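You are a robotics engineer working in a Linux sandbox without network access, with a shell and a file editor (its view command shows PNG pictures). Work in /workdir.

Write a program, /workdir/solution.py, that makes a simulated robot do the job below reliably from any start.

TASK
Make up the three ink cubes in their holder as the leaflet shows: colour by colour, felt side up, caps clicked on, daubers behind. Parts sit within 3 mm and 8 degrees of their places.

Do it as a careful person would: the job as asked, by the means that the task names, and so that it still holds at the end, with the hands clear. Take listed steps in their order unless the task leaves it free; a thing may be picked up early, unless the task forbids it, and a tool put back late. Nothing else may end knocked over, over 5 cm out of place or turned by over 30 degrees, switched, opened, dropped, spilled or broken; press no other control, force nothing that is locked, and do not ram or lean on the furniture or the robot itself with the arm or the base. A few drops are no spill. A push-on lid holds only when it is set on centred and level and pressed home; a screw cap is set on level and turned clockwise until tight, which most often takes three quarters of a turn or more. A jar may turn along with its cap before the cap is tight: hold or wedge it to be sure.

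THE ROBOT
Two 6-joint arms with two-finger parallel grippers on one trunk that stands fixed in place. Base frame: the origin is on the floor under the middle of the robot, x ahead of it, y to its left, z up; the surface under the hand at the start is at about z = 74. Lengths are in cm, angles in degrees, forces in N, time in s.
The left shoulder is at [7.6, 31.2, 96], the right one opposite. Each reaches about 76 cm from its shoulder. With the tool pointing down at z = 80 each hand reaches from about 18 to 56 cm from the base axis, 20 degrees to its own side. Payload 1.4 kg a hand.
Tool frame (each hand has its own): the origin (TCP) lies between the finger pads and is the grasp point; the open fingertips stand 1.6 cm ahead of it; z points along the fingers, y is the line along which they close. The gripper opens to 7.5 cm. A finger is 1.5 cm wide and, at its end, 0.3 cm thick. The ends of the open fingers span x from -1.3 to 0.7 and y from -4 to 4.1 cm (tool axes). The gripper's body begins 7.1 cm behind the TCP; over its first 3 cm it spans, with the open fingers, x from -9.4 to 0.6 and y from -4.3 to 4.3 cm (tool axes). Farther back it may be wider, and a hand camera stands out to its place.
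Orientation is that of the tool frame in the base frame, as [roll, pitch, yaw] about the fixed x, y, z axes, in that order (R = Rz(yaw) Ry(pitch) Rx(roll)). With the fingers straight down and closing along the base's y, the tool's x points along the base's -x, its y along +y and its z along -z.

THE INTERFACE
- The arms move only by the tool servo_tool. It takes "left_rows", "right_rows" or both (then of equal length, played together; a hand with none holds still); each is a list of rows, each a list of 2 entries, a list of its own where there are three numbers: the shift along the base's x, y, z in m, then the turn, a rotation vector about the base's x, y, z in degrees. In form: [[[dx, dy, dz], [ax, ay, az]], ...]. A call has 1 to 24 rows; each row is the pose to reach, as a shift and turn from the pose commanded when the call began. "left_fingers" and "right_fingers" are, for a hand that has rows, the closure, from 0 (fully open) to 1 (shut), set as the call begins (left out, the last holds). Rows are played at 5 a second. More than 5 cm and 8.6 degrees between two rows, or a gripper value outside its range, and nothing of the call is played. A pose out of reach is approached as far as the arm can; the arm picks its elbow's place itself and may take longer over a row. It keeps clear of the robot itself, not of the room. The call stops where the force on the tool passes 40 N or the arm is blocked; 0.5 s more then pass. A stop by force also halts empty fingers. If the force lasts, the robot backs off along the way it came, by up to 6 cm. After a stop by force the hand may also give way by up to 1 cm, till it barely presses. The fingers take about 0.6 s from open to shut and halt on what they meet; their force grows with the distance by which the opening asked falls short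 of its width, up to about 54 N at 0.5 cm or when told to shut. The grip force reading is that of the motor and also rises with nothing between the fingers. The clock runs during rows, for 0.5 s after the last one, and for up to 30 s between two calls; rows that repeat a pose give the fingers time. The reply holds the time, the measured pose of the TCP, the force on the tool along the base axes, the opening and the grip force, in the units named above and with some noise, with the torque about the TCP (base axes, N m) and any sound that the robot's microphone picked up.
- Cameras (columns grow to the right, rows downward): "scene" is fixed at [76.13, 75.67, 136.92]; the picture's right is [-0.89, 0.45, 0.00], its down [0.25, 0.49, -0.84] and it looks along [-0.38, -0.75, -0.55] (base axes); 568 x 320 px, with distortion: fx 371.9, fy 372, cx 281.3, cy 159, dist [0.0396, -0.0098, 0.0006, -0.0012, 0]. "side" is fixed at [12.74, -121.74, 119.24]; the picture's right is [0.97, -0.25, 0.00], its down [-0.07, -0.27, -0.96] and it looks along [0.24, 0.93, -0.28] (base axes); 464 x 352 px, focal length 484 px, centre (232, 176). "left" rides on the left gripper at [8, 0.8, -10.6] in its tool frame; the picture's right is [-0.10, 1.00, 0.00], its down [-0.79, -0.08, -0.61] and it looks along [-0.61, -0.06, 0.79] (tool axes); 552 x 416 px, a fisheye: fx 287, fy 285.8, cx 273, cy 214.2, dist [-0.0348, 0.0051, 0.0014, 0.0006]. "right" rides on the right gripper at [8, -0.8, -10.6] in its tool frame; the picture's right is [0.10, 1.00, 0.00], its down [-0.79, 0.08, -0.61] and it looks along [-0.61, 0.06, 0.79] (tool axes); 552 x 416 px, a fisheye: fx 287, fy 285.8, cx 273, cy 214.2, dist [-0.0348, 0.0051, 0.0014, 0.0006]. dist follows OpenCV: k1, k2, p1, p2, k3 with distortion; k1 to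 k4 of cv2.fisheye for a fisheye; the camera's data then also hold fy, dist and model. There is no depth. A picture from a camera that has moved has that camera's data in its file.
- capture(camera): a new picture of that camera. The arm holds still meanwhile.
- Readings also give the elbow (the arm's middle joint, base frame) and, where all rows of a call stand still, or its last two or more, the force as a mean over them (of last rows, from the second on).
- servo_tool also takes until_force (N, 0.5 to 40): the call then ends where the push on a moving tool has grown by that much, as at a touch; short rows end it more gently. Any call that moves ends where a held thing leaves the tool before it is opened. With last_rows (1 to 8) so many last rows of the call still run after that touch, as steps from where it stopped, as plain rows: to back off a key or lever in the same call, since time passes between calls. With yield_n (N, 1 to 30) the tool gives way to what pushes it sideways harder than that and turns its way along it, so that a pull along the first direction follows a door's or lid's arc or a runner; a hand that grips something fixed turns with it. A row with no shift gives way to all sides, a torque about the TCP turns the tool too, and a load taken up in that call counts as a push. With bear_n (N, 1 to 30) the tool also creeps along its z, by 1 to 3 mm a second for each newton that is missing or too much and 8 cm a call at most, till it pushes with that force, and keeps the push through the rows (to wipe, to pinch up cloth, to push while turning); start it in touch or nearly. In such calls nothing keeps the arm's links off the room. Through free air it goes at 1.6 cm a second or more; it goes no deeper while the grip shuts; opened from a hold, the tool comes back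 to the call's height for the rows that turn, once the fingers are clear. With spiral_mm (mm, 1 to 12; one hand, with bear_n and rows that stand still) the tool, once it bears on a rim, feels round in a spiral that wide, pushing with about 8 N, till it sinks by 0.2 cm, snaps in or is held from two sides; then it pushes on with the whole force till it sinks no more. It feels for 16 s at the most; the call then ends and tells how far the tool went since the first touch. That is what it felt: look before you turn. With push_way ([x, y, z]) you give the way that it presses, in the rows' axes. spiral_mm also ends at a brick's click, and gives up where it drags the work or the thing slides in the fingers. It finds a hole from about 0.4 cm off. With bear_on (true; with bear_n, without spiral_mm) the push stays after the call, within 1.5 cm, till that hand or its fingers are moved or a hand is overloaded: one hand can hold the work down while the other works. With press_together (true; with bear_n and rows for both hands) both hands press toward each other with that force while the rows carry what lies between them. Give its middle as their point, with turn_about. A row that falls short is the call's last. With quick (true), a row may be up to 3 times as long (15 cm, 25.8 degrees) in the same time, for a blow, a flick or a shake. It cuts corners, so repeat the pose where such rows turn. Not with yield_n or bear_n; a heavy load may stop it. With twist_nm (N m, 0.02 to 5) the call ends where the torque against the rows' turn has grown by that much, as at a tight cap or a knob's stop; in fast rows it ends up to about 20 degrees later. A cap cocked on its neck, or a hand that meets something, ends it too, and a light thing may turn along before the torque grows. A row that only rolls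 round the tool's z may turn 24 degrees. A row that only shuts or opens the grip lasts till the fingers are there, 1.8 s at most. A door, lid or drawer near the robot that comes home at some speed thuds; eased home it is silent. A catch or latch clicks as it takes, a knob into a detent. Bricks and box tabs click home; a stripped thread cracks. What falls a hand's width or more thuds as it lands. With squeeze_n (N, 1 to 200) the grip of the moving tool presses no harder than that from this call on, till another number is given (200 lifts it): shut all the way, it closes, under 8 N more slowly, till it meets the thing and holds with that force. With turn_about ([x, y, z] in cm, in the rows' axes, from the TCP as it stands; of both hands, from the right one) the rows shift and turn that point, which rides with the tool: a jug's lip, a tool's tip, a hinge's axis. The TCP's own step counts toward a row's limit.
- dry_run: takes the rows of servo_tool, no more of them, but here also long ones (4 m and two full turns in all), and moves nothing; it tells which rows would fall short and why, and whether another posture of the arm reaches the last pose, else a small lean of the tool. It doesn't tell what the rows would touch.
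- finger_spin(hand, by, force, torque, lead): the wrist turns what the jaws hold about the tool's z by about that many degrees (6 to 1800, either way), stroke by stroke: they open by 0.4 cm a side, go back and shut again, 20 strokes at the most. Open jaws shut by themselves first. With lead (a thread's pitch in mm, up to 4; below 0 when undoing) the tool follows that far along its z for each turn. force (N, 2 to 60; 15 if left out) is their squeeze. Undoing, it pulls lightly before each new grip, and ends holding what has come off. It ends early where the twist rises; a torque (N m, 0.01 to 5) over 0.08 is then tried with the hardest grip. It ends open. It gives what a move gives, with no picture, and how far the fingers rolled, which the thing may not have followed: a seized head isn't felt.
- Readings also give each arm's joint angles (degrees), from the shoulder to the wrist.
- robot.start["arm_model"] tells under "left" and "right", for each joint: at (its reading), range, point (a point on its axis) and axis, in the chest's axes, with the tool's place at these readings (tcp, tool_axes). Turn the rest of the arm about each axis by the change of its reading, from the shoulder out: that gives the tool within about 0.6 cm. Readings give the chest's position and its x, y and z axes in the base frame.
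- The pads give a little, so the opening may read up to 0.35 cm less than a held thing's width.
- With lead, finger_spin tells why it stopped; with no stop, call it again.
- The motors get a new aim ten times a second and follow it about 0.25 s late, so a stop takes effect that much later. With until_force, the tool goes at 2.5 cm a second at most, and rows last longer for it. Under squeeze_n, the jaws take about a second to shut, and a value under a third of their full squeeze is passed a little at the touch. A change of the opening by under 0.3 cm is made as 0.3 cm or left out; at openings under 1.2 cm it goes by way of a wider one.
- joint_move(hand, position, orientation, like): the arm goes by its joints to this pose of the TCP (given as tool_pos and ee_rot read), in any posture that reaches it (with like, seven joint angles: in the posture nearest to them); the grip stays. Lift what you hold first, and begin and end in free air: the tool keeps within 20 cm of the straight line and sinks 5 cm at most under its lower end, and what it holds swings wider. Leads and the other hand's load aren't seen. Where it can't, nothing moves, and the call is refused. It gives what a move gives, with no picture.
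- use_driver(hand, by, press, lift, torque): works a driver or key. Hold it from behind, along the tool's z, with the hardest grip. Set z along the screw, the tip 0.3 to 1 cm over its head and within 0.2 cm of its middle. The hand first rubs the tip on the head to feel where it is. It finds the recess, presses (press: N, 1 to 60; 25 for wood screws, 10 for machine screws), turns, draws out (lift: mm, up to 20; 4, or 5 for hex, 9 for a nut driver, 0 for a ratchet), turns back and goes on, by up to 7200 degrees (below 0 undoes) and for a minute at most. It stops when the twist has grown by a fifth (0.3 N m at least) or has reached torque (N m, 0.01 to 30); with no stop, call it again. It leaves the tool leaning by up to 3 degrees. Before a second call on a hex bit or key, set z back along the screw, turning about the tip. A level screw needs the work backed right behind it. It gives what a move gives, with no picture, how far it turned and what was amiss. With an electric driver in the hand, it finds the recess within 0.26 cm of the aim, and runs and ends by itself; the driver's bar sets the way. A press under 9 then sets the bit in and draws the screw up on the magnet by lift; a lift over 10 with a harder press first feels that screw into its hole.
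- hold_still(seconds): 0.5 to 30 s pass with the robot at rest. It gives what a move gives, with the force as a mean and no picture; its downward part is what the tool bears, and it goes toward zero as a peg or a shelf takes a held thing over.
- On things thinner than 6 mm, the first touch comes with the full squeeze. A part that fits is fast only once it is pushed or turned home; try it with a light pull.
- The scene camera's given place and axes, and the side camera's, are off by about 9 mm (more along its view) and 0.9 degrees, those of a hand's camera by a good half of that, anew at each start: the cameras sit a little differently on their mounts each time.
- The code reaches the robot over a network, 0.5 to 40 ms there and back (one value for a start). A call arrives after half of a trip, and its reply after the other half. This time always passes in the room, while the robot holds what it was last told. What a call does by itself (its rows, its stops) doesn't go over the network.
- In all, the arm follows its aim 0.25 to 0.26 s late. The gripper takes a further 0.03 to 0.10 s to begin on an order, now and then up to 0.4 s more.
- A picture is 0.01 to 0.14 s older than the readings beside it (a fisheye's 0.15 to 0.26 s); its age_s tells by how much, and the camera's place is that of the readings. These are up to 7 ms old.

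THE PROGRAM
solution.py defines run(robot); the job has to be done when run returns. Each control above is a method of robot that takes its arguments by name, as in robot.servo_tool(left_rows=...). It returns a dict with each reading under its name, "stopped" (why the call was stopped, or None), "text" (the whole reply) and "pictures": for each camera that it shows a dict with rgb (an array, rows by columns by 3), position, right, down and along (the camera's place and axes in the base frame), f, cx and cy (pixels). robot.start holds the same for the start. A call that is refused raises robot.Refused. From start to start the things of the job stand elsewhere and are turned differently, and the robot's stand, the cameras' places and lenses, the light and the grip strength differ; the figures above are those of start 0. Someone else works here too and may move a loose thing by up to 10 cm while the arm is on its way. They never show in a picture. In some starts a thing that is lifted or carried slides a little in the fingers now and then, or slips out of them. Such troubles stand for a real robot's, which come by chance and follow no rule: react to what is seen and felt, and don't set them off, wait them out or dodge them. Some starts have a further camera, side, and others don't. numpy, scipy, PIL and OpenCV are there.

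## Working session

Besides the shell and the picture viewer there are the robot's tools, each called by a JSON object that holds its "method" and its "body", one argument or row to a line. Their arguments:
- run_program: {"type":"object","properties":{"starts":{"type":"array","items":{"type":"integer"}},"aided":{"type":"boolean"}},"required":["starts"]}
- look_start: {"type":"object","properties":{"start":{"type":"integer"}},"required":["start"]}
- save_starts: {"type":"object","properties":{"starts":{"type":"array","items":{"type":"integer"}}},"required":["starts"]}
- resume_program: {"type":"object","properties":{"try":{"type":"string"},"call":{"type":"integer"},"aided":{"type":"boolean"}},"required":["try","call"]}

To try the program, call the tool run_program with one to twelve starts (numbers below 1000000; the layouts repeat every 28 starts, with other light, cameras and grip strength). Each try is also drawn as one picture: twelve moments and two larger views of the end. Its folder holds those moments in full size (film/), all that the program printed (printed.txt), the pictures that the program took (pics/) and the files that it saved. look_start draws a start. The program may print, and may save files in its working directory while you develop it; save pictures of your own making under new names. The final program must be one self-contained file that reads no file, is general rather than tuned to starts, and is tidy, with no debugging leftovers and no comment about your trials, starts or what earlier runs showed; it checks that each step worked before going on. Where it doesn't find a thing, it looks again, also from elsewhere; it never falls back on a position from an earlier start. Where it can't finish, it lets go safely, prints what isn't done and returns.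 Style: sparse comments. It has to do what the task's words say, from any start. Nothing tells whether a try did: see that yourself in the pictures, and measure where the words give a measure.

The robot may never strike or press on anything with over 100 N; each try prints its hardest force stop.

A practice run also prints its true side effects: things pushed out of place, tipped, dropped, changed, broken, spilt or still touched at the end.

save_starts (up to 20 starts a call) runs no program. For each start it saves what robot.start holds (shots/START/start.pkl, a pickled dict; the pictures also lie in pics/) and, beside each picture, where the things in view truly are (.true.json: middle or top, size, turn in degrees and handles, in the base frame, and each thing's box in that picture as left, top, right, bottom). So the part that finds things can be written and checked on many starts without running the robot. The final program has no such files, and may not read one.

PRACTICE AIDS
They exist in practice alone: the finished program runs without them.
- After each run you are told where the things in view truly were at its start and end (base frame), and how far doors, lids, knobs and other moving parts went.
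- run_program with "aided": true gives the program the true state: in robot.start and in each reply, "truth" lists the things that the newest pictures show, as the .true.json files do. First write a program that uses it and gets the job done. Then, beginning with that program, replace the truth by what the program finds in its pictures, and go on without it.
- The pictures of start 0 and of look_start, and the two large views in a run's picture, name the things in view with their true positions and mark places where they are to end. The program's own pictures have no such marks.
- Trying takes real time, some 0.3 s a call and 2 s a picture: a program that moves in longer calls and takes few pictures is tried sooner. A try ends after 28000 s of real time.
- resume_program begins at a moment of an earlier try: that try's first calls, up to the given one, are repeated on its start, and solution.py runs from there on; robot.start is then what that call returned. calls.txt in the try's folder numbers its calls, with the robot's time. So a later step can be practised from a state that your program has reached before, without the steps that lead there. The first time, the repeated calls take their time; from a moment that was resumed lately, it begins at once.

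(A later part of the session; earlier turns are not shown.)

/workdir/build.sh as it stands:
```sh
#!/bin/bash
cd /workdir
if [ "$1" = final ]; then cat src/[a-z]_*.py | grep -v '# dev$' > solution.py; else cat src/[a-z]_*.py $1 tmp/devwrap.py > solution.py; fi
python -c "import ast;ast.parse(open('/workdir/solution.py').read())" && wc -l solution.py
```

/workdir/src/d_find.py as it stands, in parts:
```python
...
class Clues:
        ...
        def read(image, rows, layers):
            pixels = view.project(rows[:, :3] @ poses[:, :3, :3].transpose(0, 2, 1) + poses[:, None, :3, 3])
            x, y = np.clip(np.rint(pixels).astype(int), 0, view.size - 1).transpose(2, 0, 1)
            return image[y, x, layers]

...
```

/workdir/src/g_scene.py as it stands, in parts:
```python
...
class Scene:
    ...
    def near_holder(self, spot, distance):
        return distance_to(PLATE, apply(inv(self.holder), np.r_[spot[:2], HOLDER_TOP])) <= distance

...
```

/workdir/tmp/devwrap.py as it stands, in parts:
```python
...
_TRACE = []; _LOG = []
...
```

```bash
cd /workdir && cat src/g_scene.py
```

```text
# ---------------------------------------------------------------- knowing where things are

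TABLE_LOOKS = ((34, 36, 0, 0), (55, 42, 10, 12), (66, 26, -10, 25), (62, 8, -25, 22), (50, 4, -20, 12), (36, 8, -25, 0))
FOUND = {'base': 25, 'felt': 12, 'cap': 25, 'dauber': 10}
HOLDER_LOOKS = ((-45, 15), (-8, 0), (33, 0), (33, 25), (68, 15))


class Scene:
    """The holder, the loose parts and the seated ones, as far as the hand cameras have shown them."""

    def __init__(self, arms):
        self.arms = arms
        self.holder = self.plate = None
        self.loose = {}
        self.seated = set()

    def use(self, arm):
        for other in self.arms:
            if other is not arm:
                other.park()

    def seat(self, name, holder=None):
        holder = self.holder if holder is None else holder
        return holder @ pose((DAUBER_ROW * (name.kind == 'dauber'), COLUMN[name.colour], SEAT_LEVEL[name.kind]))

    def poses(self, holder=None):
        return {**self.loose, **{name: self.seat(name, holder) for name in self.seated}}

    def parts(self, but=None, holder=None):
        """Poses and boxes of the parts."""
        return [(T, SHAPES[name.kind].box) for name, T in self.poses(holder).items() if name != but]

    def obstacles(self, but):
        return self.parts(but, self.plate) + [(self.plate, PLATE)]

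    def look_from(self, arm, tool):
        self.use(arm)
        try:
            arm.travel(tool, TABLE + 12, opening=7.5)
        except Trouble:
            arm.recover()
        return arm.look()

    def table_looks(self, arm):
        return [look_pose((x, y * arm.side, TABLE), yaw * arm.side, pitch, 33) for x, y, yaw, pitch in TABLE_LOOKS]

    def close_look(self, arm, spot, turn, least_pitch, distances):
        """A pose from which the arm sees a spot well, turned from the straight way to it; None if there is none."""
        heading = bearing(arm.outward(spot))
        poses = (look_pose(spot, heading + share * turn * arm.side, pitch, distance)
                 for distance in distances for share in (1, 0.6) for pitch in range(least_pitch, 36, 5))
        return next((T for T in poses if arm.margin(T) > 6 and T[2, 3] > TABLE + 9.5 and clearance(T, 7.5, ()) > 0
                     and past_leaflet(apply(T, hand_points(7.5)), LEAFLET_FOOT) < 0), None)

    def survey(self):
        """Find the holder, calibrate both arms on it, and find the parts."""
        views, sights, tips = [], [], {}

        def visit(arm, tool):
            view = self.look_from(arm, tool)
            views.append((arm, view))
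            for guess in (self.holder, None):
                fit = fit_holder(view, find_holder(view) if guess is None else guess, 1.0)
                trace('   visit', arm.hand, guess is None, fit.found, fit.sought, level=2)  # dev
                if fit.found > 60 and fit.share > 0.75:
                    sights.append((arm, view, fit))
                    self.holder = calibrate(self.arms, view.camera @ fit.T, sights, tips)
                if fit.share > 0.75 or guess is None or fit.sought < 60:
                    return

        for arm in self.arms:
            for tool in self.table_looks(arm):
                visit(arm, tool)
            own = [view for a, view in views if a is arm]
            guesses = own[0].project(apply(inv(arm.mount), tip_points(7.5)))
            found = [[p for p in (find_tip(view, guess) for view in own) if p is not None] for guess in guesses]
            if min(map(len, found)) > 2:
                tips[arm] = own[0].rays([np.median(p, 0) for p in found])
        if self.holder is None:
            raise Trouble('the holder was not found')
        for arm in self.arms[::-1]:
            for turn, pitch in HOLDER_LOOKS:
                tool = self.close_look(arm, self.holder[:3, 3] + (2, 0, 0), turn, pitch, (23, 30, 38, 46))
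                if tool is not None:
                    visit(arm, tool)
        self.holder = self.plate = calibrate(self.arms, self.holder, sights, tips)
        for arm, view in views:
            view.camera = arm.true_camera(view.reading, arm.errors)
        self.loose = self.agreed([view for _, view in views])
        trace('survey', twist(self.holder), len(self.loose), 'sights', [a.hand[0] for a, _, _ in sights].count('l'), len(sights), 'tips', len(tips))  # dev

    def sightings(self, view):
        for name, T, score in sight_parts(view):
            if name not in self.seated and distance_to(PLATE, apply(inv(self.holder), T[:3, 3] + UP)) > 0.3:
                yield name, T, (score - 0.68) * min(30 / np.linalg.norm(T[:3, 3] - view.camera[:3, 3]), 1.5) ** 2

    def agreed(self, views):
        """For each part, the sighting that the pictures back best; the leaflet's drawings show up by their parallax."""
        seen = [(*sighting, view.camera) for view in views for sighting in self.sightings(view)]
        ranked = []
        for name, T, weight, camera in seen:
            backing = np.array([(w, gap(C, camera)[0]) for n, P, w, C in seen if n == name and gap(P, T)[0] < 1.5])
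            if T[0, 3] < LEAFLET_FOOT or backing[:, 1].max() > 10:
                ranked.append((weight + backing[:, 0].sum(), name, T))
        parts = {}
        for _, name, T in sorted(ranked, key=lambda row: -row[0]):
            if name not in parts and all(gap(T, P)[0] > 2 for P in parts.values()):
                parts[name] = T
        return parts

    def taken(self, T, but):
        return any(gap(T, P)[0] < 2 for name, P in self.loose.items() if name != but)

    def note(self, view):
        """Take over what a picture shows clearly."""
        for name, T, weight in sorted(self.sightings(view), key=lambda sighting: sighting[2]):
            same = name in self.loose and gap(T, self.loose[name])[0] < 3
            if weight > 0.15 and not self.taken(T, name) and (same or T[0, 3] < LEAFLET_FOOT):
                if name not in self.loose or gap(T, self.loose[name])[0] > 1.5: trace('   noted', *name, T[:3, 3], 'was', self.loose[name][:3, 3] if name in self.loose else None, '%.2f' % weight)  # dev
                self.loose[name] = T

    def local_holder(self, view, guess, spread, hiding=()):
        """The holder as this picture shows it, which cancels the arm's error nearby; None if it doesn't."""
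        fit = fit_holder(view, guess, spread, self.parts(holder=guess) + list(hiding))
        trace('   holder', fit.found, fit.sought, twist(inv(guess) @ view.camera @ fit.T), level=1 + (fit.share > 0.85 and fit.found > 60))  # dev
        return view.camera @ fit.T if fit.found > 35 and fit.share > 0.7 else None

    def sight(self, arm, name):
        """A close look at a loose part; gives its pose."""
        view, known = arm.look(), self.loose[name]
        self.note(view)
        if self.near_holder(known[:3, 3], 10):
            plate = self.local_holder(view, self.holder, 0.8)
            self.plate = self.holder if plate is None else plate
        fits = [fit_part(view, name, guess, (0.7, 0.7, 0.6, 0.6, 0.6, 8), self.obstacles(name), spans + (8, 5, 3, 1.5, 1.5, 1.5))
                for guess, spans in ((self.loose[name], ()), (known, (16, 11)))]
        fit = max(fits, key=lambda fit: 3 * fit.found - 2 * fit.sought)
        trace('   sight', fit.found, fit.sought, twist(inv(known) @ fit.T), 'z %.2f' % fit.T[2, 3], level=1 + (fit.share > 0.85))  # dev
        if fit.found < 15 or fit.share < 0.7:
            del self.loose[name]
            raise Trouble('it is not where it was')
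        self.loose[name] = upright(*fit.T[:3, 3], yaw_of(fit.T))
        return self.loose[name]

    def stray(self, view, name):
        """Which pixels of a part's colour neither the frames nor the other parts account for."""
        mask = (view.label == COLOURS.index(name.colour)).astype(np.uint8)
        pixels = np.argwhere(mask)[:, ::-1]
        flat = apply(inv(self.holder), view.on_level(pixels, HOLDER_TOP))[:, :2]
        known = np.any([abs(abs(flat - (row, COLUMN[name.colour])).max(1) - half - FRAME / 2) < FRAME for row, half in POCKETS], 0)
        for other, T in self.poses().items():
            if other != name and other.colour == name.colour:
                known |= blocked(apply(inv(T), view.on_level(pixels, TABLE)), apply(inv(T), view.camera[:3, 3]),
                                 SHAPES[other.kind].box, 0.2 if other in self.seated else 0.7)
        mask[pixels[known, 1], pixels[known, 0]] = 0
        return cv2.morphologyEx(mask, cv2.MORPH_OPEN, np.ones((3, 3)))

    def near_holder(self, spot, distance):
        return distance_to(PLATE, apply(inv(self.holder), np.r_[spot[:2], HOLDER_TOP])) <= distance

    def aligned_look(self, arm, tool, spot):
        view = self.look_from(arm, tool)
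        plate = self.local_holder(view, self.holder, 0.8) if self.near_holder(spot, 10) else None
        if plate is not None:
            view.camera = self.holder @ inv(plate) @ view.camera
        return view

    def nearest_arm(self, spot):
        return min(self.arms, key=lambda arm: np.linalg.norm(spot - arm.foot))

    def locate(self, name, spot):
        """Look at a spot from three sides; True if the part is there, whichever way up."""
        arm, spot = self.nearest_arm(spot), np.r_[spot[:2], TABLE + 1.5 + 2 * self.near_holder(spot, 0)]
        tools = [self.close_look(arm, spot, turn, 0, (20, 25, 32, 40)) for turn in (-55, 0, 55)]
        views = [self.aligned_look(arm, tool, spot) for tool in tools if tool is not None]
        self.plate = self.holder
        obstacles = self.obstacles(name) + [(pose((50, 0, TABLE)), block(90, -10, -0.4))]
        if not views:
            return False
        score, T = fit_fallen([Clues(view, name, self.stray(view, name), obstacles) for view in views], name.kind, spot)
        trace('   locate', spot, len(views), 'score %.0f' % score, apply(T, SHAPES[name.kind].height / 2 * UP), 'axis', T[:3, 2], 'yaw %.0f' % yaw_of(T))  # dev
        if score > FOUND[name.kind] * len(views):
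            self.loose[name] = upright(*T[:2, 3], TABLE, yaw_of(T)) if stands(T) else T
        return name in self.loose

    def search(self, name, near):
        """Look for a part, first where it was last, then all over the table."""
        first, tried = self.nearest_arm(near), []
        looks = [(first, self.close_look(first, np.r_[near[:2], TABLE], 0, 0, (30, 38, 46)))]
        looks += [(arm, tool) for arm in sorted(self.arms, key=lambda arm: arm is not first) for tool in self.table_looks(arm)]
        for arm, tool in looks:
            if tool is None:
                continue
            view = self.aligned_look(arm, tool, near)
            _, _, stats, middles = cv2.connectedComponentsWithStats(self.stray(view, name))
            spots = view.on_level(middles[1:], TABLE + 1.5)
            sizes = stats[1:, cv2.CC_STAT_AREA] * (np.linalg.norm(spots - view.camera[:3, 3], axis=1) / view.focal[0]) ** 2
            spots = [spot for spot, size in zip(spots, sizes) if size > 0.6 and 12 < spot[0] < 82 and abs(spot[1]) < 62]
            spots = sorted(spots + [near] * (not tried and self.near_holder(near, 0)),
                           key=lambda spot: np.linalg.norm((spot - near)[:2]) + 12 * (spot is near) + 10 * (spot[0] > LEAFLET_FOOT))
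            trace('   strays', np.array(spots)[:4, :2].ravel() if spots else None)  # dev
            for spot in spots[:2]:
                if all(np.linalg.norm((spot - old)[:2]) > 3 for old in tried):
                    tried.append(spot)
                    if self.locate(name, spot):
                        return
        raise Trouble('it was not found')

    def seated_offset(self, view, name, holder):
        """A part's pose relative to its seat, or None if the picture doesn't show it there."""
        seat = self.seat(name, holder)
        guess = seat @ pose((0, 0, 0.1 * (name.kind == 'cap')))
        fit = fit_part(view, name, guess, (0.08, 0.08, 0.15, 1, 1, 1), [(holder, PLATE)], (1.5,) * 4)
        trace('   seated', fit.found, fit.sought, twist(inv(seat) @ fit.T))  # dev
        return inv(seat) @ fit.T if fit.found > 15 and fit.share > 0.5 else None

    def free_spots(self, name):
        """Spots on the table, with the room round them."""
        spots = np.array([(x, y, TABLE) for x in range(28, 62, 2) for y in range(-44, 45, 2)])
        room = np.min([distance_to(box, apply(inv(T), spots + UP)) for T, box in self.obstacles(name)], 0)
        return spots[room > 4], room[room > 4]
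```

```bash
cd /workdir && cat src/h_job.py
```

```text
# ---------------------------------------------------------------- the job

ORDER = [Name(colour, kind) for kind in KINDS for colour in COLOURS]
SQUEEZE = 30
ATTEMPTS = 20
PRESSES = range(8, 40, 3)
# half width, tilt about each axis, distance kept from the walls, and pull against them (N)
DIP = {'base': (2.0, 5, 0.3, 1.6), 'felt': (1.4, 6, 0.28, 1.2), 'cap': (1.75, 4, -0.17, -1.2), 'dauber': (0.7, 7, 0.25, 1.2)}
SUNK = {'base': 0.45, 'felt': 0.45, 'cap': 0.33, 'dauber': 0.4}

Route = namedtuple('Route', 'cost arm take put')


class Job:
    def __init__(self, robot):
        self.robot = robot
        self.arms = [Arm(robot, hand) for hand in SIDE]
        self.scene = Scene(self.arms)
        self.held, self.sure = None, False
        self.last_place = None
        self.clicked = set()
        self.tried = []

    def use(self, arm):
        self.scene.use(arm)
        self.arm = arm
        return arm

    def done(self, name):
        return name in (self.clicked if name.kind == 'cap' else self.scene.seated)

    # ------------------------------------------------------------ planning

    def seat_grips(self, name):
        """The (arm, pitch, grip) that can seat a part without leaning the hand more than needed."""
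        goal = self.scene.seat(name)
        around = [(T, box) for T, box in self.scene.parts(name) if gap(T, goal)[0] > 2]
        grips = [(arm, pitch, best_grip(arm, name.kind, goal, pitch, around, (0.8,), lambda T: abs(heading_of(T)) / 90))
                 for pitch in range(0, 46, 5) for arm in self.arms]
        grips = [choice for choice in grips if choice[2]]
        if not grips:
            raise Trouble('its seat is out of reach')
        return [choice for choice in grips if choice[1] <= max(30, grips[0][1] + 5)]

    def retries(self, tool):
        """The cost of a grip for being like those that were tried before."""
        return 1.5 * sum(shift < 2 and turn < 8 for shift, turn in (gap(tool, T) for T in self.tried))

    def route(self, name, start, puts):
        """The cheapest way to take a part for one of the (arm, pitch, grip) that put it somewhere, or None."""
        obstacles, routes = self.scene.obstacles(name), []
        for arm, pitch, put in puts:
            take = best_grip(arm, name.kind, start, pitch, obstacles, (1.8, 1.2, 0.7), self.retries)
            if take:
                routes.append(Route(take.cost + (put.cost if put else 0) + abs(pitch) / 15, arm, take, put))
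        return min(routes, key=lambda route: route.cost, default=None)

    def fetch_route(self, name, start, pitches):
        """Any way to take a part, or None."""
        return self.route(name, start, [(arm, pitch, None) for arm in self.arms for pitch in pitches])

    def staging_grip(self, name, face, pitch):
        """The tool pose that sets a part down where it is easy to take for its seat, or for another quarter turn."""
        arm, scene, puts, obstacles = self.arm, self.scene, self.seat_grips(name), self.scene.obstacles(name)
        seater = min(puts, key=lambda choice: choice[2].cost + choice[1] / 15)[0]
        spots, room = scene.free_spots(name)
        strain = sum(abs(np.linalg.norm((spots - a.foot)[:, :2], axis=1) - 42).clip(5) for a in (arm, seater))
        for spot in spots[np.argsort(strain - 3 * room.clip(0, 8))]:
            goal = upright(*spot, bearing(arm.outward(spot)))
            for yaws in ((90,), (270,)) if face else (None,):
                grips = [best_grip(arm, name.kind, goal, lean, obstacles, (1.5,), yaws=yaws) for lean in (pitch, *LEANS * bool(face))]
                if all(put and put.cost < 4 for put in grips) and (face or self.route(name, goal, puts)):
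                    return grips[0].tool
        raise Trouble('there is no room to set it down')

    def rescue_route(self, name):
        """The way to take a fallen part that gets it nearest to upright."""
        T, shape, obstacles = self.scene.loose[name], SHAPES[name.kind], self.scene.obstacles(name)
        middle, routes = apply(T, (shape.height / 2 - 0.2 * (name.kind == 'base')) * UP), []
        axes = [unit(cross(UP, T[:3, 2]))] if name.kind == 'dauber' else T[:3, :2].T
        yaws = [bearing(axis) + side for axis in axes if abs(axis[2]) < 0.55 for side in (-90, 90)]

        def liking(tool):
            face, _, tilt = landing(pitch_of(inv(T) @ tool))
            return abs(face) / 15 + tilt / 5 + abs(pitch_of(tool)) / 15 + self.retries(tool)

        for rise in (0, 0.3, 0.6, 0.9):
            frame = pose((*middle[:2], max(middle[2] - 0.5, TABLE + 0.5) + rise - GRIP_LEVEL[name.kind]))
            for arm in self.arms:
                for pitch in np.linspace(*LEANS, 15):
                    take = best_grip(arm, name.kind, frame, pitch, obstacles, (2.8, 2, 1.2), liking, yaws)
                    if take:
                        routes.append(Route(take.cost + 3 * rise, arm, take, None))
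        if not routes:
            raise Trouble('it lies out of reach')
        return min(routes, key=lambda route: route.cost)

    # ------------------------------------------------------------ taking and setting down

    def pick(self, name, route):
        arm, take, scene, shape = self.use(route.arm), route.take, self.scene, SHAPES[name.kind]
        heading, pitch = heading_of(take.tool), pitch_of(take.tool)
        trace('  pick', arm.hand, take.tool[:3, 3], 'heading %.0f pitch %.0f open %.1f cost %.1f' % (heading, pitch, take.opening, route.cost))  # dev
        self.tried.append(take.tool)
        arm.travel(arm.raised(take.tool, take.tool[2, 3] + 5), CARRY_LEVEL + 2, opening=7.5)
        for rise in (shape.height - GRIP_LEVEL[name.kind] + 0.8, 0):
            part = facing_way(name.kind, scene.sight(arm, name), heading)
            target = part @ grip_pose(name.kind, 0, pitch)
            shift, turn = gap(target, take.tool)
            if shift > 2.5 or turn > 20 or arm.margin(target) < 2 or clearance(target, take.opening, scene.obstacles(name)) < 0.02:
                self.tried.pop()
                raise Trouble('the grip has to be planned anew')
            arm.reach(arm.raised(target, target[2, 3] + rise), 0.3 if rise else 0.15, 0.8, opening=take.opening)
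        self.close(name, take.opening)
        del scene.loose[name]
        self.held = inv(arm.tool) @ upright(*part[:3, 3], heading_of(arm.tool))
        self.held[1, 3] = 0
        arm.rise(4)
        self.feel(name, arm.look(), (0.2, 0.15, 0.12, 0.5, 0.7, 0.8), (8, 5, 3, 1.5, 1.5, 1.5))

    def close(self, name, opening):
        self.sure = False
        self.arm.grip(0, 6, squeeze_n=SQUEEZE)
        if not self.holds(name):
            self.arm.grip(opening)
            raise Trouble('the grip missed')

    def holds(self, name):
        return abs(self.arm.width + 0.08 - SHAPES[name.kind].width) < 0.3

    def feel(self, name, view, sigma, spans):
        """Measure how the part sits between the fingers, where it may have slid."""
        if not self.holds(name):
            raise Trouble('it slipped out')
        expected = self.arm.tool @ self.held
        kept = fit_part(view, name, expected, sigma, spans=spans)
        slid = fit_part(view, name, expected, (0.5, 0.1, 0.5, 1, 6, 1), spans=(14, 10, 8, 5, 3, 1.5, 1.5, 1.5))
        fit = slid if slid.share > kept.share + 0.1 else kept
        trace('   held', kept.found, kept.sought, twist(inv(expected) @ kept.T), '| slid', slid.found, slid.sought, twist(inv(expected) @ slid.T), 'SLID' * (fit is slid), 'w', self.arm.width, level=1 + (kept.share > 0.85))  # dev
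        if fit.found < 12 or fit.share < 0.65:
            raise Trouble('it sits oddly in the fingers')
        self.held, self.sure = inv(self.arm.tool) @ fit.T, True

    def rescue(self, name):
        """Take a part that has fallen over or lies on the holder."""
        _, arm, take, _ = self.rescue_route(name)
        self.use(arm)
        self.tried.append(take.tool)
        part = self.scene.loose.pop(name)
        trace('  rescue', arm.hand, take.tool[:3, 3], 'heading %.0f pitch %.0f open %.1f' % (heading_of(take.tool), pitch_of(take.tool), take.opening), np.array(landing(pitch_of(inv(part) @ take.tool))))  # dev
        arm.travel(arm.raised(take.tool, take.tool[2, 3] + 3.5), CARRY_LEVEL + 3, opening=take.opening)
        arm.reach(take.tool, 0.25, 1.5)
        self.close(name, take.opening)
        self.held = inv(arm.tool) @ part
        arm.rise(4)

    def above(self, name, tool, level):
        """The tool pose shifted so that the held part's lowest point is at a level."""
        return shifted(tool, (level - apply(tool @ self.held, np.vstack(SHAPES[name.kind].pieces))[:, 2].min()) * UP)

    def carry(self, name, tool):
        self.arm.travel(tool, self.above(name, tool, CARRY_LEVEL)[2, 3])

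    def lower(self, name):
        """Put the held part on what is under it and let go."""
        self.arm.descend()
        part = self.arm.tool @ self.held
        trace('   lowered', part[:3, 3], 'tilt %.1f' % tilt_of(part))  # dev
        self.release(name, 1.5)
        self.last_place = apply(part, SHAPES[name.kind].middle)
        if self.sure and stands(part):
            self.scene.loose[name] = upright(*part[:2, 3], TABLE, yaw_of(part))

    def release(self, name, room):
        arm = self.arm
        arm.relax()
        arm.grip(SHAPES[name.kind].width + room)
        self.held = None
        arm.rise(4)

    def set_down(self, name):
        for _ in range(3):
            tool = self.staging_grip(name, *landing(pitch_of(inv(self.held)))[:2])
            trace('  set down', self.arm.hand, tool[:3, 3], 'heading %.0f pitch %.0f' % (heading_of(tool), pitch_of(tool)))  # dev
            self.carry(name, self.above(name, tool, TABLE + 5.5))
            self.scene.note(self.arm.look())
            self.scene.loose.pop(name, None)
            spot = apply(tool @ self.held, SHAPES[name.kind].height / 2 * UP)
            if all(distance_to(box, apply(inv(T), spot)) > 3 for T, box in self.scene.obstacles(name)):
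                self.arm.move(self.above(name, tool, TABLE + 2))
                return self.lower(name)
        raise Trouble('there is no room to set it down')

    def drag(self, name):
        """Draw a part that no grip fits to a better place, in short strokes of the shut fingers."""
        scene = self.scene
        spot = scene.loose[name][:3, 3]
        arm = self.use(scene.nearest_arm(spot))
        trace('  drag', arm.hand, spot)  # dev
        above = scene.close_look(arm, spot, 0, 0, (21, 26, 32, 40, 50))
        if above is None:
            raise Trouble('it is out of reach')
        scene.look_from(arm, above)
        for _ in range(8):
            start = scene.sight(arm, name)
            route = self.fetch_route(name, start, range(-10, 36, 5))
            if route and route.cost < 6:
                return
            shift, tool = self.stroke(name)
            trace('   by', shift, tool[:3, 3], 'pitch %.0f' % (180 - tilt_of(tool)))  # dev
            if np.linalg.norm((tool - arm.tool)[:2, 3]) > 6 or gap(tool, arm.tool)[1] > 30 or arm.width > 1:
                arm.travel(arm.raised(tool, tool[2, 3] + 5), CARRY_LEVEL + 2, opening=0)
                continue
            arm.move(arm.raised(tool, arm.tool[2, 3]))
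            arm.reach(shifted(tool, 1.7 * UP), 0.25, 1.0)
            arm.follow([arm.joints(tool)], 0.4)
            arm.follow(arm.line(tool, shifted(tool, shift)), 0.4)
            arm.relax()
            scene.loose[name] = shifted(start, 0.7 * shift)
            arm.rise(4)

    def stroke(self, name):
        """A shift toward where a part can be taken, and the tool's pose with the fingertips hooked on it."""
        arm, shape, start, obstacles = self.arm, SHAPES[name.kind], self.scene.loose[name], self.scene.obstacles(name)
        outward, ways = arm.outward(start[:3, 3]), []
        roll = -90 * np.sign(start[1, 3])
        for turn in range(-180, 180, 30):
            way = -upright(0, 0, 0, turn)[:3, :3] @ outward
            behind = -1.2 if name.kind == 'base' else shape.width / 2 / abs(way @ start[:3, :3]).max()
            edge = apply(start, (shape.height - 0.8) * UP) - way * behind
            tools = (touch_pose(edge - slack * way, bearing(outward), pitch, roll * (pitch > 25))
                     for slack in (0.7, 0.3, -0.2) for pitch in range(6, 67, 4))
            tool = next((T for T in tools if arm.margin(T) > 4 and clearance(T, 0, obstacles) > 0.3), None)
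            for length in () if tool is None else (2.5, 5, 7.5, 10):
                end = shifted(start, length * way)
                room = min(distance_to(box, apply(inv(T), end[:3, 3] + UP)) for T, box in obstacles)
                if room < 0.7 * shape.width or clearance(shifted(tool, length * way), 0, obstacles) < 0.3:
                    break
                route = self.fetch_route(name, end, (0, 10, 20, 30))
                ways.append((route.cost + length / 2 if route else 30 + length * way @ outward, 3 * way, tool))
        if not ways:
            raise Trouble('it is out of reach or hemmed in')
        return min(ways, key=lambda way: way[0])[1:]

    # ------------------------------------------------------------ seating

    def seat(self, name, put):
        arm, scene, shape = self.arm, self.scene, SHAPES[name.kind]
        holder, depth = scene.holder, ENTRY_LEVEL[name.kind] - SEAT_LEVEL[name.kind]

        def seat():
            return facing_way(name.kind, scene.seat(name, holder), heading_of(put.tool))

        def bearings(view, spread):
            found = scene.local_holder(view, holder, spread, [(arm.tool @ self.held, shape.box)])
            if found is None:
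                raise Trouble('the holder is not seen well')
            return found

        trace('  seat', arm.hand, 'heading %.0f margin %.0f' % (heading_of(put.tool), arm.margin(put.tool)), 'tip', '%.2f' % apply(inv(self.held), (0.5, 0, 1.6))[2])  # dev
        if apply(inv(self.held), (0.5, 0, 1.6))[2] < depth - 0.3:
            raise Trouble('it is held too low')
        self.carry(name, shifted(seat(), (depth + 2.2) * UP) @ inv(self.held))
        arm.snapped = False
        for _ in range(3):
            view = arm.look()
            self.feel(name, view, (0.05, 0.05, 0.05, 0.3, 0.3, 0.3), (1.5,) * 3)
            holder = bearings(view, 0.6)
            self.insert(name, seat(), depth)
            holder = bearings(arm.look(), 0.3)
            offset = inv(seat()) @ arm.tool @ self.held
            trace('   sunk', twist(offset))  # dev
            if not self.holds(name):
                raise Trouble('it slipped out')
            if offset[2, 3] < SUNK[name.kind] and tilt_of(offset) < 3.5 or arm.snapped:
                break
            arm.relax()
            arm.move(shifted(seat(), (depth + 2.2) * UP) @ inv(self.held))
        else:
            raise Trouble('it does not go in')
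        self.release(name, 0.8)
        view = arm.look()
        scene.seated.add(name)
        holder = scene.local_holder(view, holder, 0.3)
        if holder is None or scene.seated_offset(view, name, holder) is None:
            trace('   DOUBT')  # dev
        if arm.snapped:
            self.clicked.add(name)

    def insert(self, name, seat, depth):
        """Dip one corner into the opening, draw it against two walls, and stand the part up as it sinks."""
        arm, (half, tilt, inset, pull) = self.arm, DIP[name.kind]
        square = inv(seat) @ self.scene.holder
        way = square[:3, :3] @ np.r_[np.sign(apply(inv(self.scene.holder), arm.foot)[:2]), 0]

        def tool_at(inset, level, tilt):
            part = pose(way * (half - inset) + level * UP, tilt * cross(UP, way)) @ pose(-way * half)
            return seat @ part @ inv(self.held)

        def push(*steps):
            path = [arm.pressing(tool_at(*place), seat[:3, :3] @ (way * side - UP * down), apply(seat, place[1] * UP))
                    for *place, side, down in steps]
            if not arm.follow(path, 0.5):
                raise Trouble(arm.reply['stopped'] or 'its seat is out of reach')
            trace('      push', twist(inv(seat) @ arm.tool @ self.held), 'corner', apply(inv(seat) @ arm.tool @ self.held, way * half) - way * half - (0, 0, depth), level=2)  # dev

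        arm.reach(tool_at(inset, depth + 0.3, tilt), 0.12, 0.6)
        push((inset, depth - 0.2, tilt, 0, 1.2))
        push((0, depth - 0.3, tilt, pull, 1.5))
        push((0, max(depth - 0.55, 0), tilt / 2, pull, 2.5), (0, 0, 0, pull / 2, 3), (0, 0, 0, 0, 4))

    def press(self, name):
        """Push a cap home with the shut fingers."""
        scene, height = self.scene, SHAPES['cap'].height
        spot = apply(scene.seat(name), height * UP)
        choices = [(pitch - 6 * (arm is self.arm), arm, bearing(arm.outward(spot)), pitch)
                   for arm in self.arms for pitch in range(8, 45, 3)]
        _, arm, heading, pitch = min((c for c in choices if c[1].margin(touch_pose(spot, *c[2:])) > 12), key=lambda c: c[0])
        self.use(arm)
        trace('  press', arm.hand, 'pitch', pitch)  # dev
        arm.travel(touch_pose(spot + 3 * UP, heading, pitch), CARRY_LEVEL + 1, opening=0)
        view = arm.look()
        holder = scene.local_holder(view, scene.holder, 0.6)
        if holder is None:
            raise Trouble('the holder is not seen well')
        scene.seated_offset(view, name, holder)
        spot = apply(scene.seat(name, holder), (height + 0.2) * UP)
        tool = touch_pose(spot, heading, pitch)
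        arm.reach(shifted(tool, 0.4 * UP), 0.2, 0.8)
        arm.snapped = False
        arm.follow([arm.pressing(tool, -2 * UP, spot)], 0.4)
        for force in PRESSES:
            going = arm.follow([arm.pressing(tool, -force * UP, spot)], 1.0)
            trace('      force', force, arm.reply[arm.hand + '_contact_force'], twist(inv(tool) @ arm.tool), level=1 + (going and not arm.snapped))  # dev
            if arm.snapped or not going:
                break
        arm.follow([arm.joints(shifted(tool, 0.5 * UP))], 2)
        arm.rise(3)
        arm.move(shifted(tool, 3 * UP))
        view = arm.look()
        holder = scene.local_holder(view, holder, 0.3)
        offset = None if holder is None else scene.seated_offset(view, name, holder)
        if not arm.snapped and (offset is None or offset[2, 3] > 0.08):
            raise Trouble('it did not click')
        self.clicked.add(name)

    # ------------------------------------------------------------ the whole

    def advance(self, name):
        """Take the next step that brings a part toward its seat."""
        scene = self.scene
        if self.held is not None:
            self.set_down(name)
        elif name in scene.seated:
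            self.press(name)
        elif name not in scene.loose:
            scene.search(name, self.last_place)
        elif not stands(scene.loose[name]):
            self.last_place = apply(scene.loose[name], SHAPES[name.kind].middle)
            self.rescue(name)
        else:
            self.last_place = scene.loose[name][:3, 3]
            route = self.route(name, scene.loose[name], self.seat_grips(name))
            fetch = route or self.fetch_route(name, scene.loose[name], range(-10, 46, 5))
            if not fetch:
                return self.drag(name)
            self.pick(name, fetch)
            if route:
                self.seat(name, route.put)

    def attempt(self, title, step, *args):
        """Do a step; if it goes wrong, say so and get the hands clear."""
        try:
            step(*args)
        except (Trouble, self.robot.Refused) as trouble:
            print(f'{title}: {trouble}')
            trace('  TROUBLE', trouble)  # dev
            for arm in self.arms:
                arm.recover()

    def install(self, name):
        title = ' '.join(name)
        self.last_place, self.scene.plate, self.tried = self.scene.holder[:3, 3], self.scene.holder, []
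        for _ in range(ATTEMPTS):
            self.attempt(title, self.advance, name)
            if self.held is not None and not self.holds(name):
                self.last_place, self.held = (self.arm.tool @ self.held)[:3, 3], None
            if self.done(name):
                return True
            if sum('TROUBLE' in line for line in _TRACE[-400:]) > 7: break  # dev
        if self.held is not None:
            self.attempt(title, self.set_down, name)
        if self.held is not None:
            self.attempt(title, self.lower, name)
        return False

    def work(self):
        self.attempt('survey', self.scene.survey)
        for name in () if self.scene.plate is None else ORDER:
            trace(*name)  # dev
            if not self.install(name):
                break
        for arm in self.arms:
            self.attempt('parking', arm.park)
        left = [' '.join(name) for name in ORDER if not self.done(name)]
        if left:
            print('Not done:', ', '.join(left))


def run(robot):
    Job(robot).work()
```

```bash
cd /workdir && cat tmp/exp_drop.py tmp/devwrap.py tmp/tr.sh; cat tmp/pics.py; ls runs | tail -5
```

```text
# experiment: let parts go in the air, to practise the recovery
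_dice = np.random.default_rng()
_seat, _install = Job.seat, Job.install
def _truth(job, name):
    key = {'base': 'cube base', 'felt': 'felt insert', 'cap': 'cube cap', 'dauber': 'ink dauber'}[name.kind]
    for _, _, r in _LOG[::-1][:12]:
        for t in r.get('truth', []):
            if t['name'] == name.colour + ' ' + key: return t['centre'], t['yaw'], t['tilt']
_locate = Scene.locate
def locate(self, name, spot):
    ok = _locate(self, name, spot); trace('   TRUTH', _truth(None, name), ok); return ok
Scene.locate = locate
def seat(self, name, put):
    if name in self.todo:
        self.todo.remove(name); arm = self.arm; mode = _dice.choice(MODES)
        goal = facing_way(name.kind, self.scene.seat(name), heading_of(put.tool))
        if mode == 'seat':
            tool = shifted(goal, np.r_[_dice.normal(0, 0.3, 2), _dice.uniform(2.2, 5.5)]) @ inv(self.held)
        elif mode == 'holder':
            tool = shifted(goal, np.r_[_dice.uniform(-3, 3), _dice.uniform(-5, 5), 5.5]) @ inv(self.held)
        else:
            tool = shifted(self.staging_grip(name, 0, 10), 6 * UP)
            if mode == 'flip':
                pitch = pitch_of(inv(self.held))
                tool = hand_pose(tool[:3, 3] + 6 * UP, heading_of(tool), pitch + 70 if pitch < 15 else pitch - 70)
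                tool = max((hand_pose(tool[:3, 3], heading_of(tool) + a, pitch_of(tool)) for a in (0, 80, -80)), key=arm.margin)
        self.carry(name, tool)
        trace('  DROP', mode, (arm.tool @ self.held)[:3, 3])
        arm.grip(arm.width + 0.6)
        raise Trouble('dropped on purpose')
    _seat(self, name, put)
Job.seat = seat
Job.todo = None
def install(self, name):
    if self.todo is None: self.todo = list(ORDER)
    if not _install(self, name): trace('  FAILED', *name); print('FAILED', *name); self.held = None; self.arm.grip(7.5)
    return True
Job.install = install
MODES = ['seat', 'seat', 'holder', 'table', 'flip', 'flip']


import pickle, time, traceback, io
np.set_printoptions(precision=2, suppress=True, linewidth=200, floatmode='fixed')
_run = run
_TRACE = []; _LOG = []
def trace(*a, level=1):
    b = io.StringIO(); print(*a, file=b, end=''); _TRACE.append('%s%4d %s' % ('.' if level > 1 else ' ', len(_LOG) - 1, b.getvalue()))
class _Rec:
    def __init__(s, robot):
        s.robot = robot; s.start = robot.start; s.Refused = robot.Refused; _LOG.append(('start', {}, robot.start))
    def __getattr__(s, n):
        def f(**k):
            r = getattr(s.robot, n)(**k)
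            _LOG.append((n, k, r))
            if n != 'capture':
                ex = [l for l in r['text'].split('\n') if l and not l.startswith(('t:', 'left_', 'right_', 'chest', 'left joints', 'right joints', 'stops so far', 'stopped in'))]
                if ex or r['stopped']: trace('  !!', r['stopped'], ex)
            return r
        return f
def run(robot):
    del _TRACE[:], _LOG[:]
    rec = _Rec(robot); t0 = time.process_time()
    try: _run(rec)
    except Exception: print(traceback.format_exc()); trace(traceback.format_exc())
    print('calls', len(_LOG), 'pics', sum(l[0] == 'capture' for l in _LOG), 'cpu %.0f' % (time.process_time() - t0))
    if 'fake' not in robot.start:
        pickle.dump(_LOG, open('log.pkl', 'wb')); open('trace.txt', 'w').write('\n'.join(_TRACE) + '\n')
#!/bin/bash
# tr.sh RUN... : the unusual lines of a trace
for r in "$@"; do echo "== $r"; grep -v '^\.' /workdir/runs/$r/trace.txt | grep -E 'TROUBLE|!!|DOUBT|noted|gap|unsettled|drag|SLID|survey|sight |holder |Error|File|set down' | grep -v 'heard: snap' | cut -c1-170; done
# pics.py RUN i j k [lab]: crops round a world point (or the holder), raw pictures
from dev import *
run=sys.argv[1]; P=np.array(eval(sys.argv[2]),float); L=rlog(run); ims=[]; half=70; z=2.6
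caps=[i for i,l in enumerate(L) if l[0]=='capture' and i>=int(sys.argv[3])][:int(sys.argv[4])]
for i in caps:
    pic=list(L[i][2]['pictures'].values())[0]; v=View(pic,campose(pic)); c=v.pixels(P)
    M=np.array([[-z,0,(c[0]+half)*z],[0,-z,(c[1]+half)*z]],float)
    for src in (disp(v),showlab(v))[:1+('lab' in sys.argv)]:
        im=cv2.warpAffine(src,M,(int(2*half*z),)*2,flags=cv2.INTER_CUBIC); cv2.putText(im,str(i),(5,25),0,.8,(255,255,0),2); ims.append(im)
tile(ims,int(sys.argv[5]),'a.png')
023_start25
023_start26
023_start27
024_start14
024_start23
```

```bash
cd /workdir && python - <<'E'
import re
p='src/g_scene.py'; s=open(p).read()
s=s.replace("[near] * (not tried and self.near_holder(near, 0))","[near] * bool(not tried and self.near_holder(near, 0))")
open(p,'w').write(s)
p='src/h_job.py'; s=open(p).read()
s=s.replace("            if sum('TROUBLE' in line for line in _TRACE[-400:]) > 7: break  # dev\n","            if sum('TROUBLE' in line for line in _TRACE[mark:]) > 7: break  # dev\n")
s=s.replace("        title = ' '.join(name)\n","        title = ' '.join(name)\n        mark = len(_TRACE)  # dev\n")
open(p,'w').write(s)
E
./build.sh tmp/exp_drop.py
```

```text
1731 solution.py
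```

{"method": "run_program", "body": {
  "starts": [23,14],
  "aided": true
}}

```text
start 23: the program ran to its end; ended at 2731 s after 1446 calls; force stops 0; side effects: none; picture: runs/025_start23/film.png
truly, at the start (base frame, cm): orange cube base middle [60.1, -8.8, 75.0], turned -8.0 degrees; orange felt insert middle [38.7, -14.9, 74.7], turned 73.0 degrees; orange ink dauber middle [39.5, 18.0, 76.4], turned -95.0 degrees; purple cube base middle [60.5, 12.0, 75.0], turned -158.0 degrees; purple felt insert middle [39.9, 5.3, 74.7], turned 74.0 degrees; purple ink dauber middle [41.2, -29.3, 76.4], turned 47.0 degrees; teal cube base middle [38.9, -3.8, 75.0], turned 178.0 degrees; teal felt insert middle [56.9, -23.1, 74.7], turned -145.0 degrees; teal ink dauber middle [51.1, -22.6, 76.4], turned -82.0 degrees; orange cube cap middle [50.9, 12.3, 74.8], turned -126.0 degrees; purple cube cap middle [42.7, -21.9, 74.8], turned -58.0 degrees; teal cube cap middle [50.0, 21.1, 74.8], turned -100.0 degrees
truly, at the end (base frame, cm): orange cube base middle [14.4, -13.3, 75.0], turned 71.0 degrees; orange felt insert middle [46.4, 2.7, 76.0], turned -2.0 degrees; orange ink dauber middle [52.6, 2.5, 77.7], turned -50.0 degrees; purple cube base middle [46.8, -5.0, 76.4], turned -90.0 degrees; purple felt insert middle [34.4, 2.2, 74.7], turned 121.0 degrees; purple ink dauber middle [52.6, -5.0, 77.7], turned 47.0 degrees; teal cube base middle [46.8, -12.5, 76.3], turned 90.0 degrees; teal felt insert middle [46.8, -12.5, 77.4], turned 179.0 degrees; teal ink dauber middle [52.6, -12.5, 77.7], turned -171.0 degrees; orange cube cap middle [46.7, 2.5, 76.5], turned -90.0 degrees; purple cube cap middle [46.8, -5.0, 77.7],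 turned -180.0 degrees; teal cube cap middle [46.8, -12.5, 77.7], turned 90.0 degrees
teal base: dropped on purpose
teal base: it is not where it was
purple base: dropped on purpose
orange base: dropped on purpose
orange base: it lies out of reach
orange base: it lies out of reach
orange base: it lies out of reach
orange base: it lies out of reach
orange base: it lies out of reach
orange base: it lies out of reach
orange base: it lies out of reach
FAILED orange base
teal felt: dropped on purpose
teal felt: the grip missed
teal felt: the grip missed
teal felt: the grip missed
teal felt: the grip missed
teal felt: the grip missed
teal felt: the grip missed
teal felt: the grip missed
FAILED teal felt
purple felt: dropped on purpose
purple felt: it lies out of reach
purple felt: it lies out of reach
purple felt: it lies out of reach
purple felt: it lies out of reach
purple felt: it lies out of reach
purple felt: it lies out of reach
purple felt: it lies out of reach
FAILED purple felt
orange felt: dropped on purpose
orange felt: something is in the way
teal cap: dropped on purpose
purple cap: dropped on purpose
orange cap: dropped on purpose
orange cap: it did not click
orange cap: it did not click
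orange cap: it did not click
orange cap: it did not click
orange cap: it did not click
orange cap: it did not click
orange cap: it did not click
FAILED orange cap
teal dauber: dropped on purpose
purple dauber: it is out of reach
orange dauber: dropped on purpose
Not done: orange base, teal felt, purple felt, orange cap
calls 1447 pics 303 cpu 95

start 14: the program ran to its end; ended at 2363 s after 1209 calls; force stops 0; side effects: none; picture: runs/025_start14/film.png
truly, at the start (base frame, cm): orange cube base middle [30.3, -27.3, 75.0], turned 36.0 degrees; orange felt insert middle [50.6, -31.7, 74.7], turned 27.0 degrees; orange ink dauber middle [42.0, 16.0, 76.4], turned -88.0 degrees; purple cube base middle [32.5, -11.3, 75.0], turned 164.0 degrees; purple felt insert middle [60.2, 27.1, 74.7], turned 170.0 degrees; purple ink dauber middle [31.0, -20.0, 76.4], turned -48.0 degrees; teal cube base middle [29.1, 15.4, 75.0], turned 60.0 degrees; teal felt insert middle [61.0, -12.3, 74.7], turned 39.0 degrees; teal ink dauber middle [52.4, -25.7, 76.4], turned -74.0 degrees; orange cube cap middle [50.8, 23.6, 74.8], turned -90.0 degrees; purple cube cap middle [43.1, -25.4, 74.8], turned -77.0 degrees; teal cube cap middle [53.5, 16.2, 74.8], turned -104.0 degrees
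truly, at the end (base frame, cm): orange cube base middle [46.8, 2.4, 76.3], turned -90.0 degrees; orange felt insert middle [46.9, 2.4, 77.4], turned 90.0 degrees; orange ink dauber middle [52.6, 2.5, 77.7], turned -87.0 degrees; purple cube base middle [46.8, -5.0, 76.3], turned 90.0 degrees; purple felt insert middle [46.9, -5.0, 77.4], turned -180.0 degrees; purple ink dauber middle [52.6, -5.0, 77.7], turned 106.0 degrees; teal cube base middle [46.8, -12.5, 76.4], turned 0.0 degrees; teal felt insert middle [28.0, -5.8, 74.7], turned -99.0 degrees; teal ink dauber middle [52.6, -12.6, 77.7], turned -173.0 degrees; orange cube cap middle [46.8, 2.4, 77.7], turned 0.0 degrees; purple cube cap middle [46.8, -5.0, 77.7], turned 90.0 degrees; teal cube cap middle [46.8, -12.5, 77.7], turned 90.0 degrees
teal base: it is out of reach
purple base: dropped on purpose
orange base: dropped on purpose
teal felt: dropped on purpose
teal felt: it lies out of reach
teal felt: it lies out of reach
teal felt: it lies out of reach
teal felt: it lies out of reach
teal felt: it lies out of reach
teal felt: it lies out of reach
teal felt: it lies out of reach
FAILED teal felt
purple felt: dropped on purpose
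orange felt: dropped on purpose
teal cap: dropped on purpose
purple cap: dropped on purpose
orange cap: dropped on purpose
teal dauber: dropped on purpose
purple dauber: dropped on purpose
orange dauber: it is out of reach
Not done: teal felt
calls 1210 pics 264 cpu 84
```

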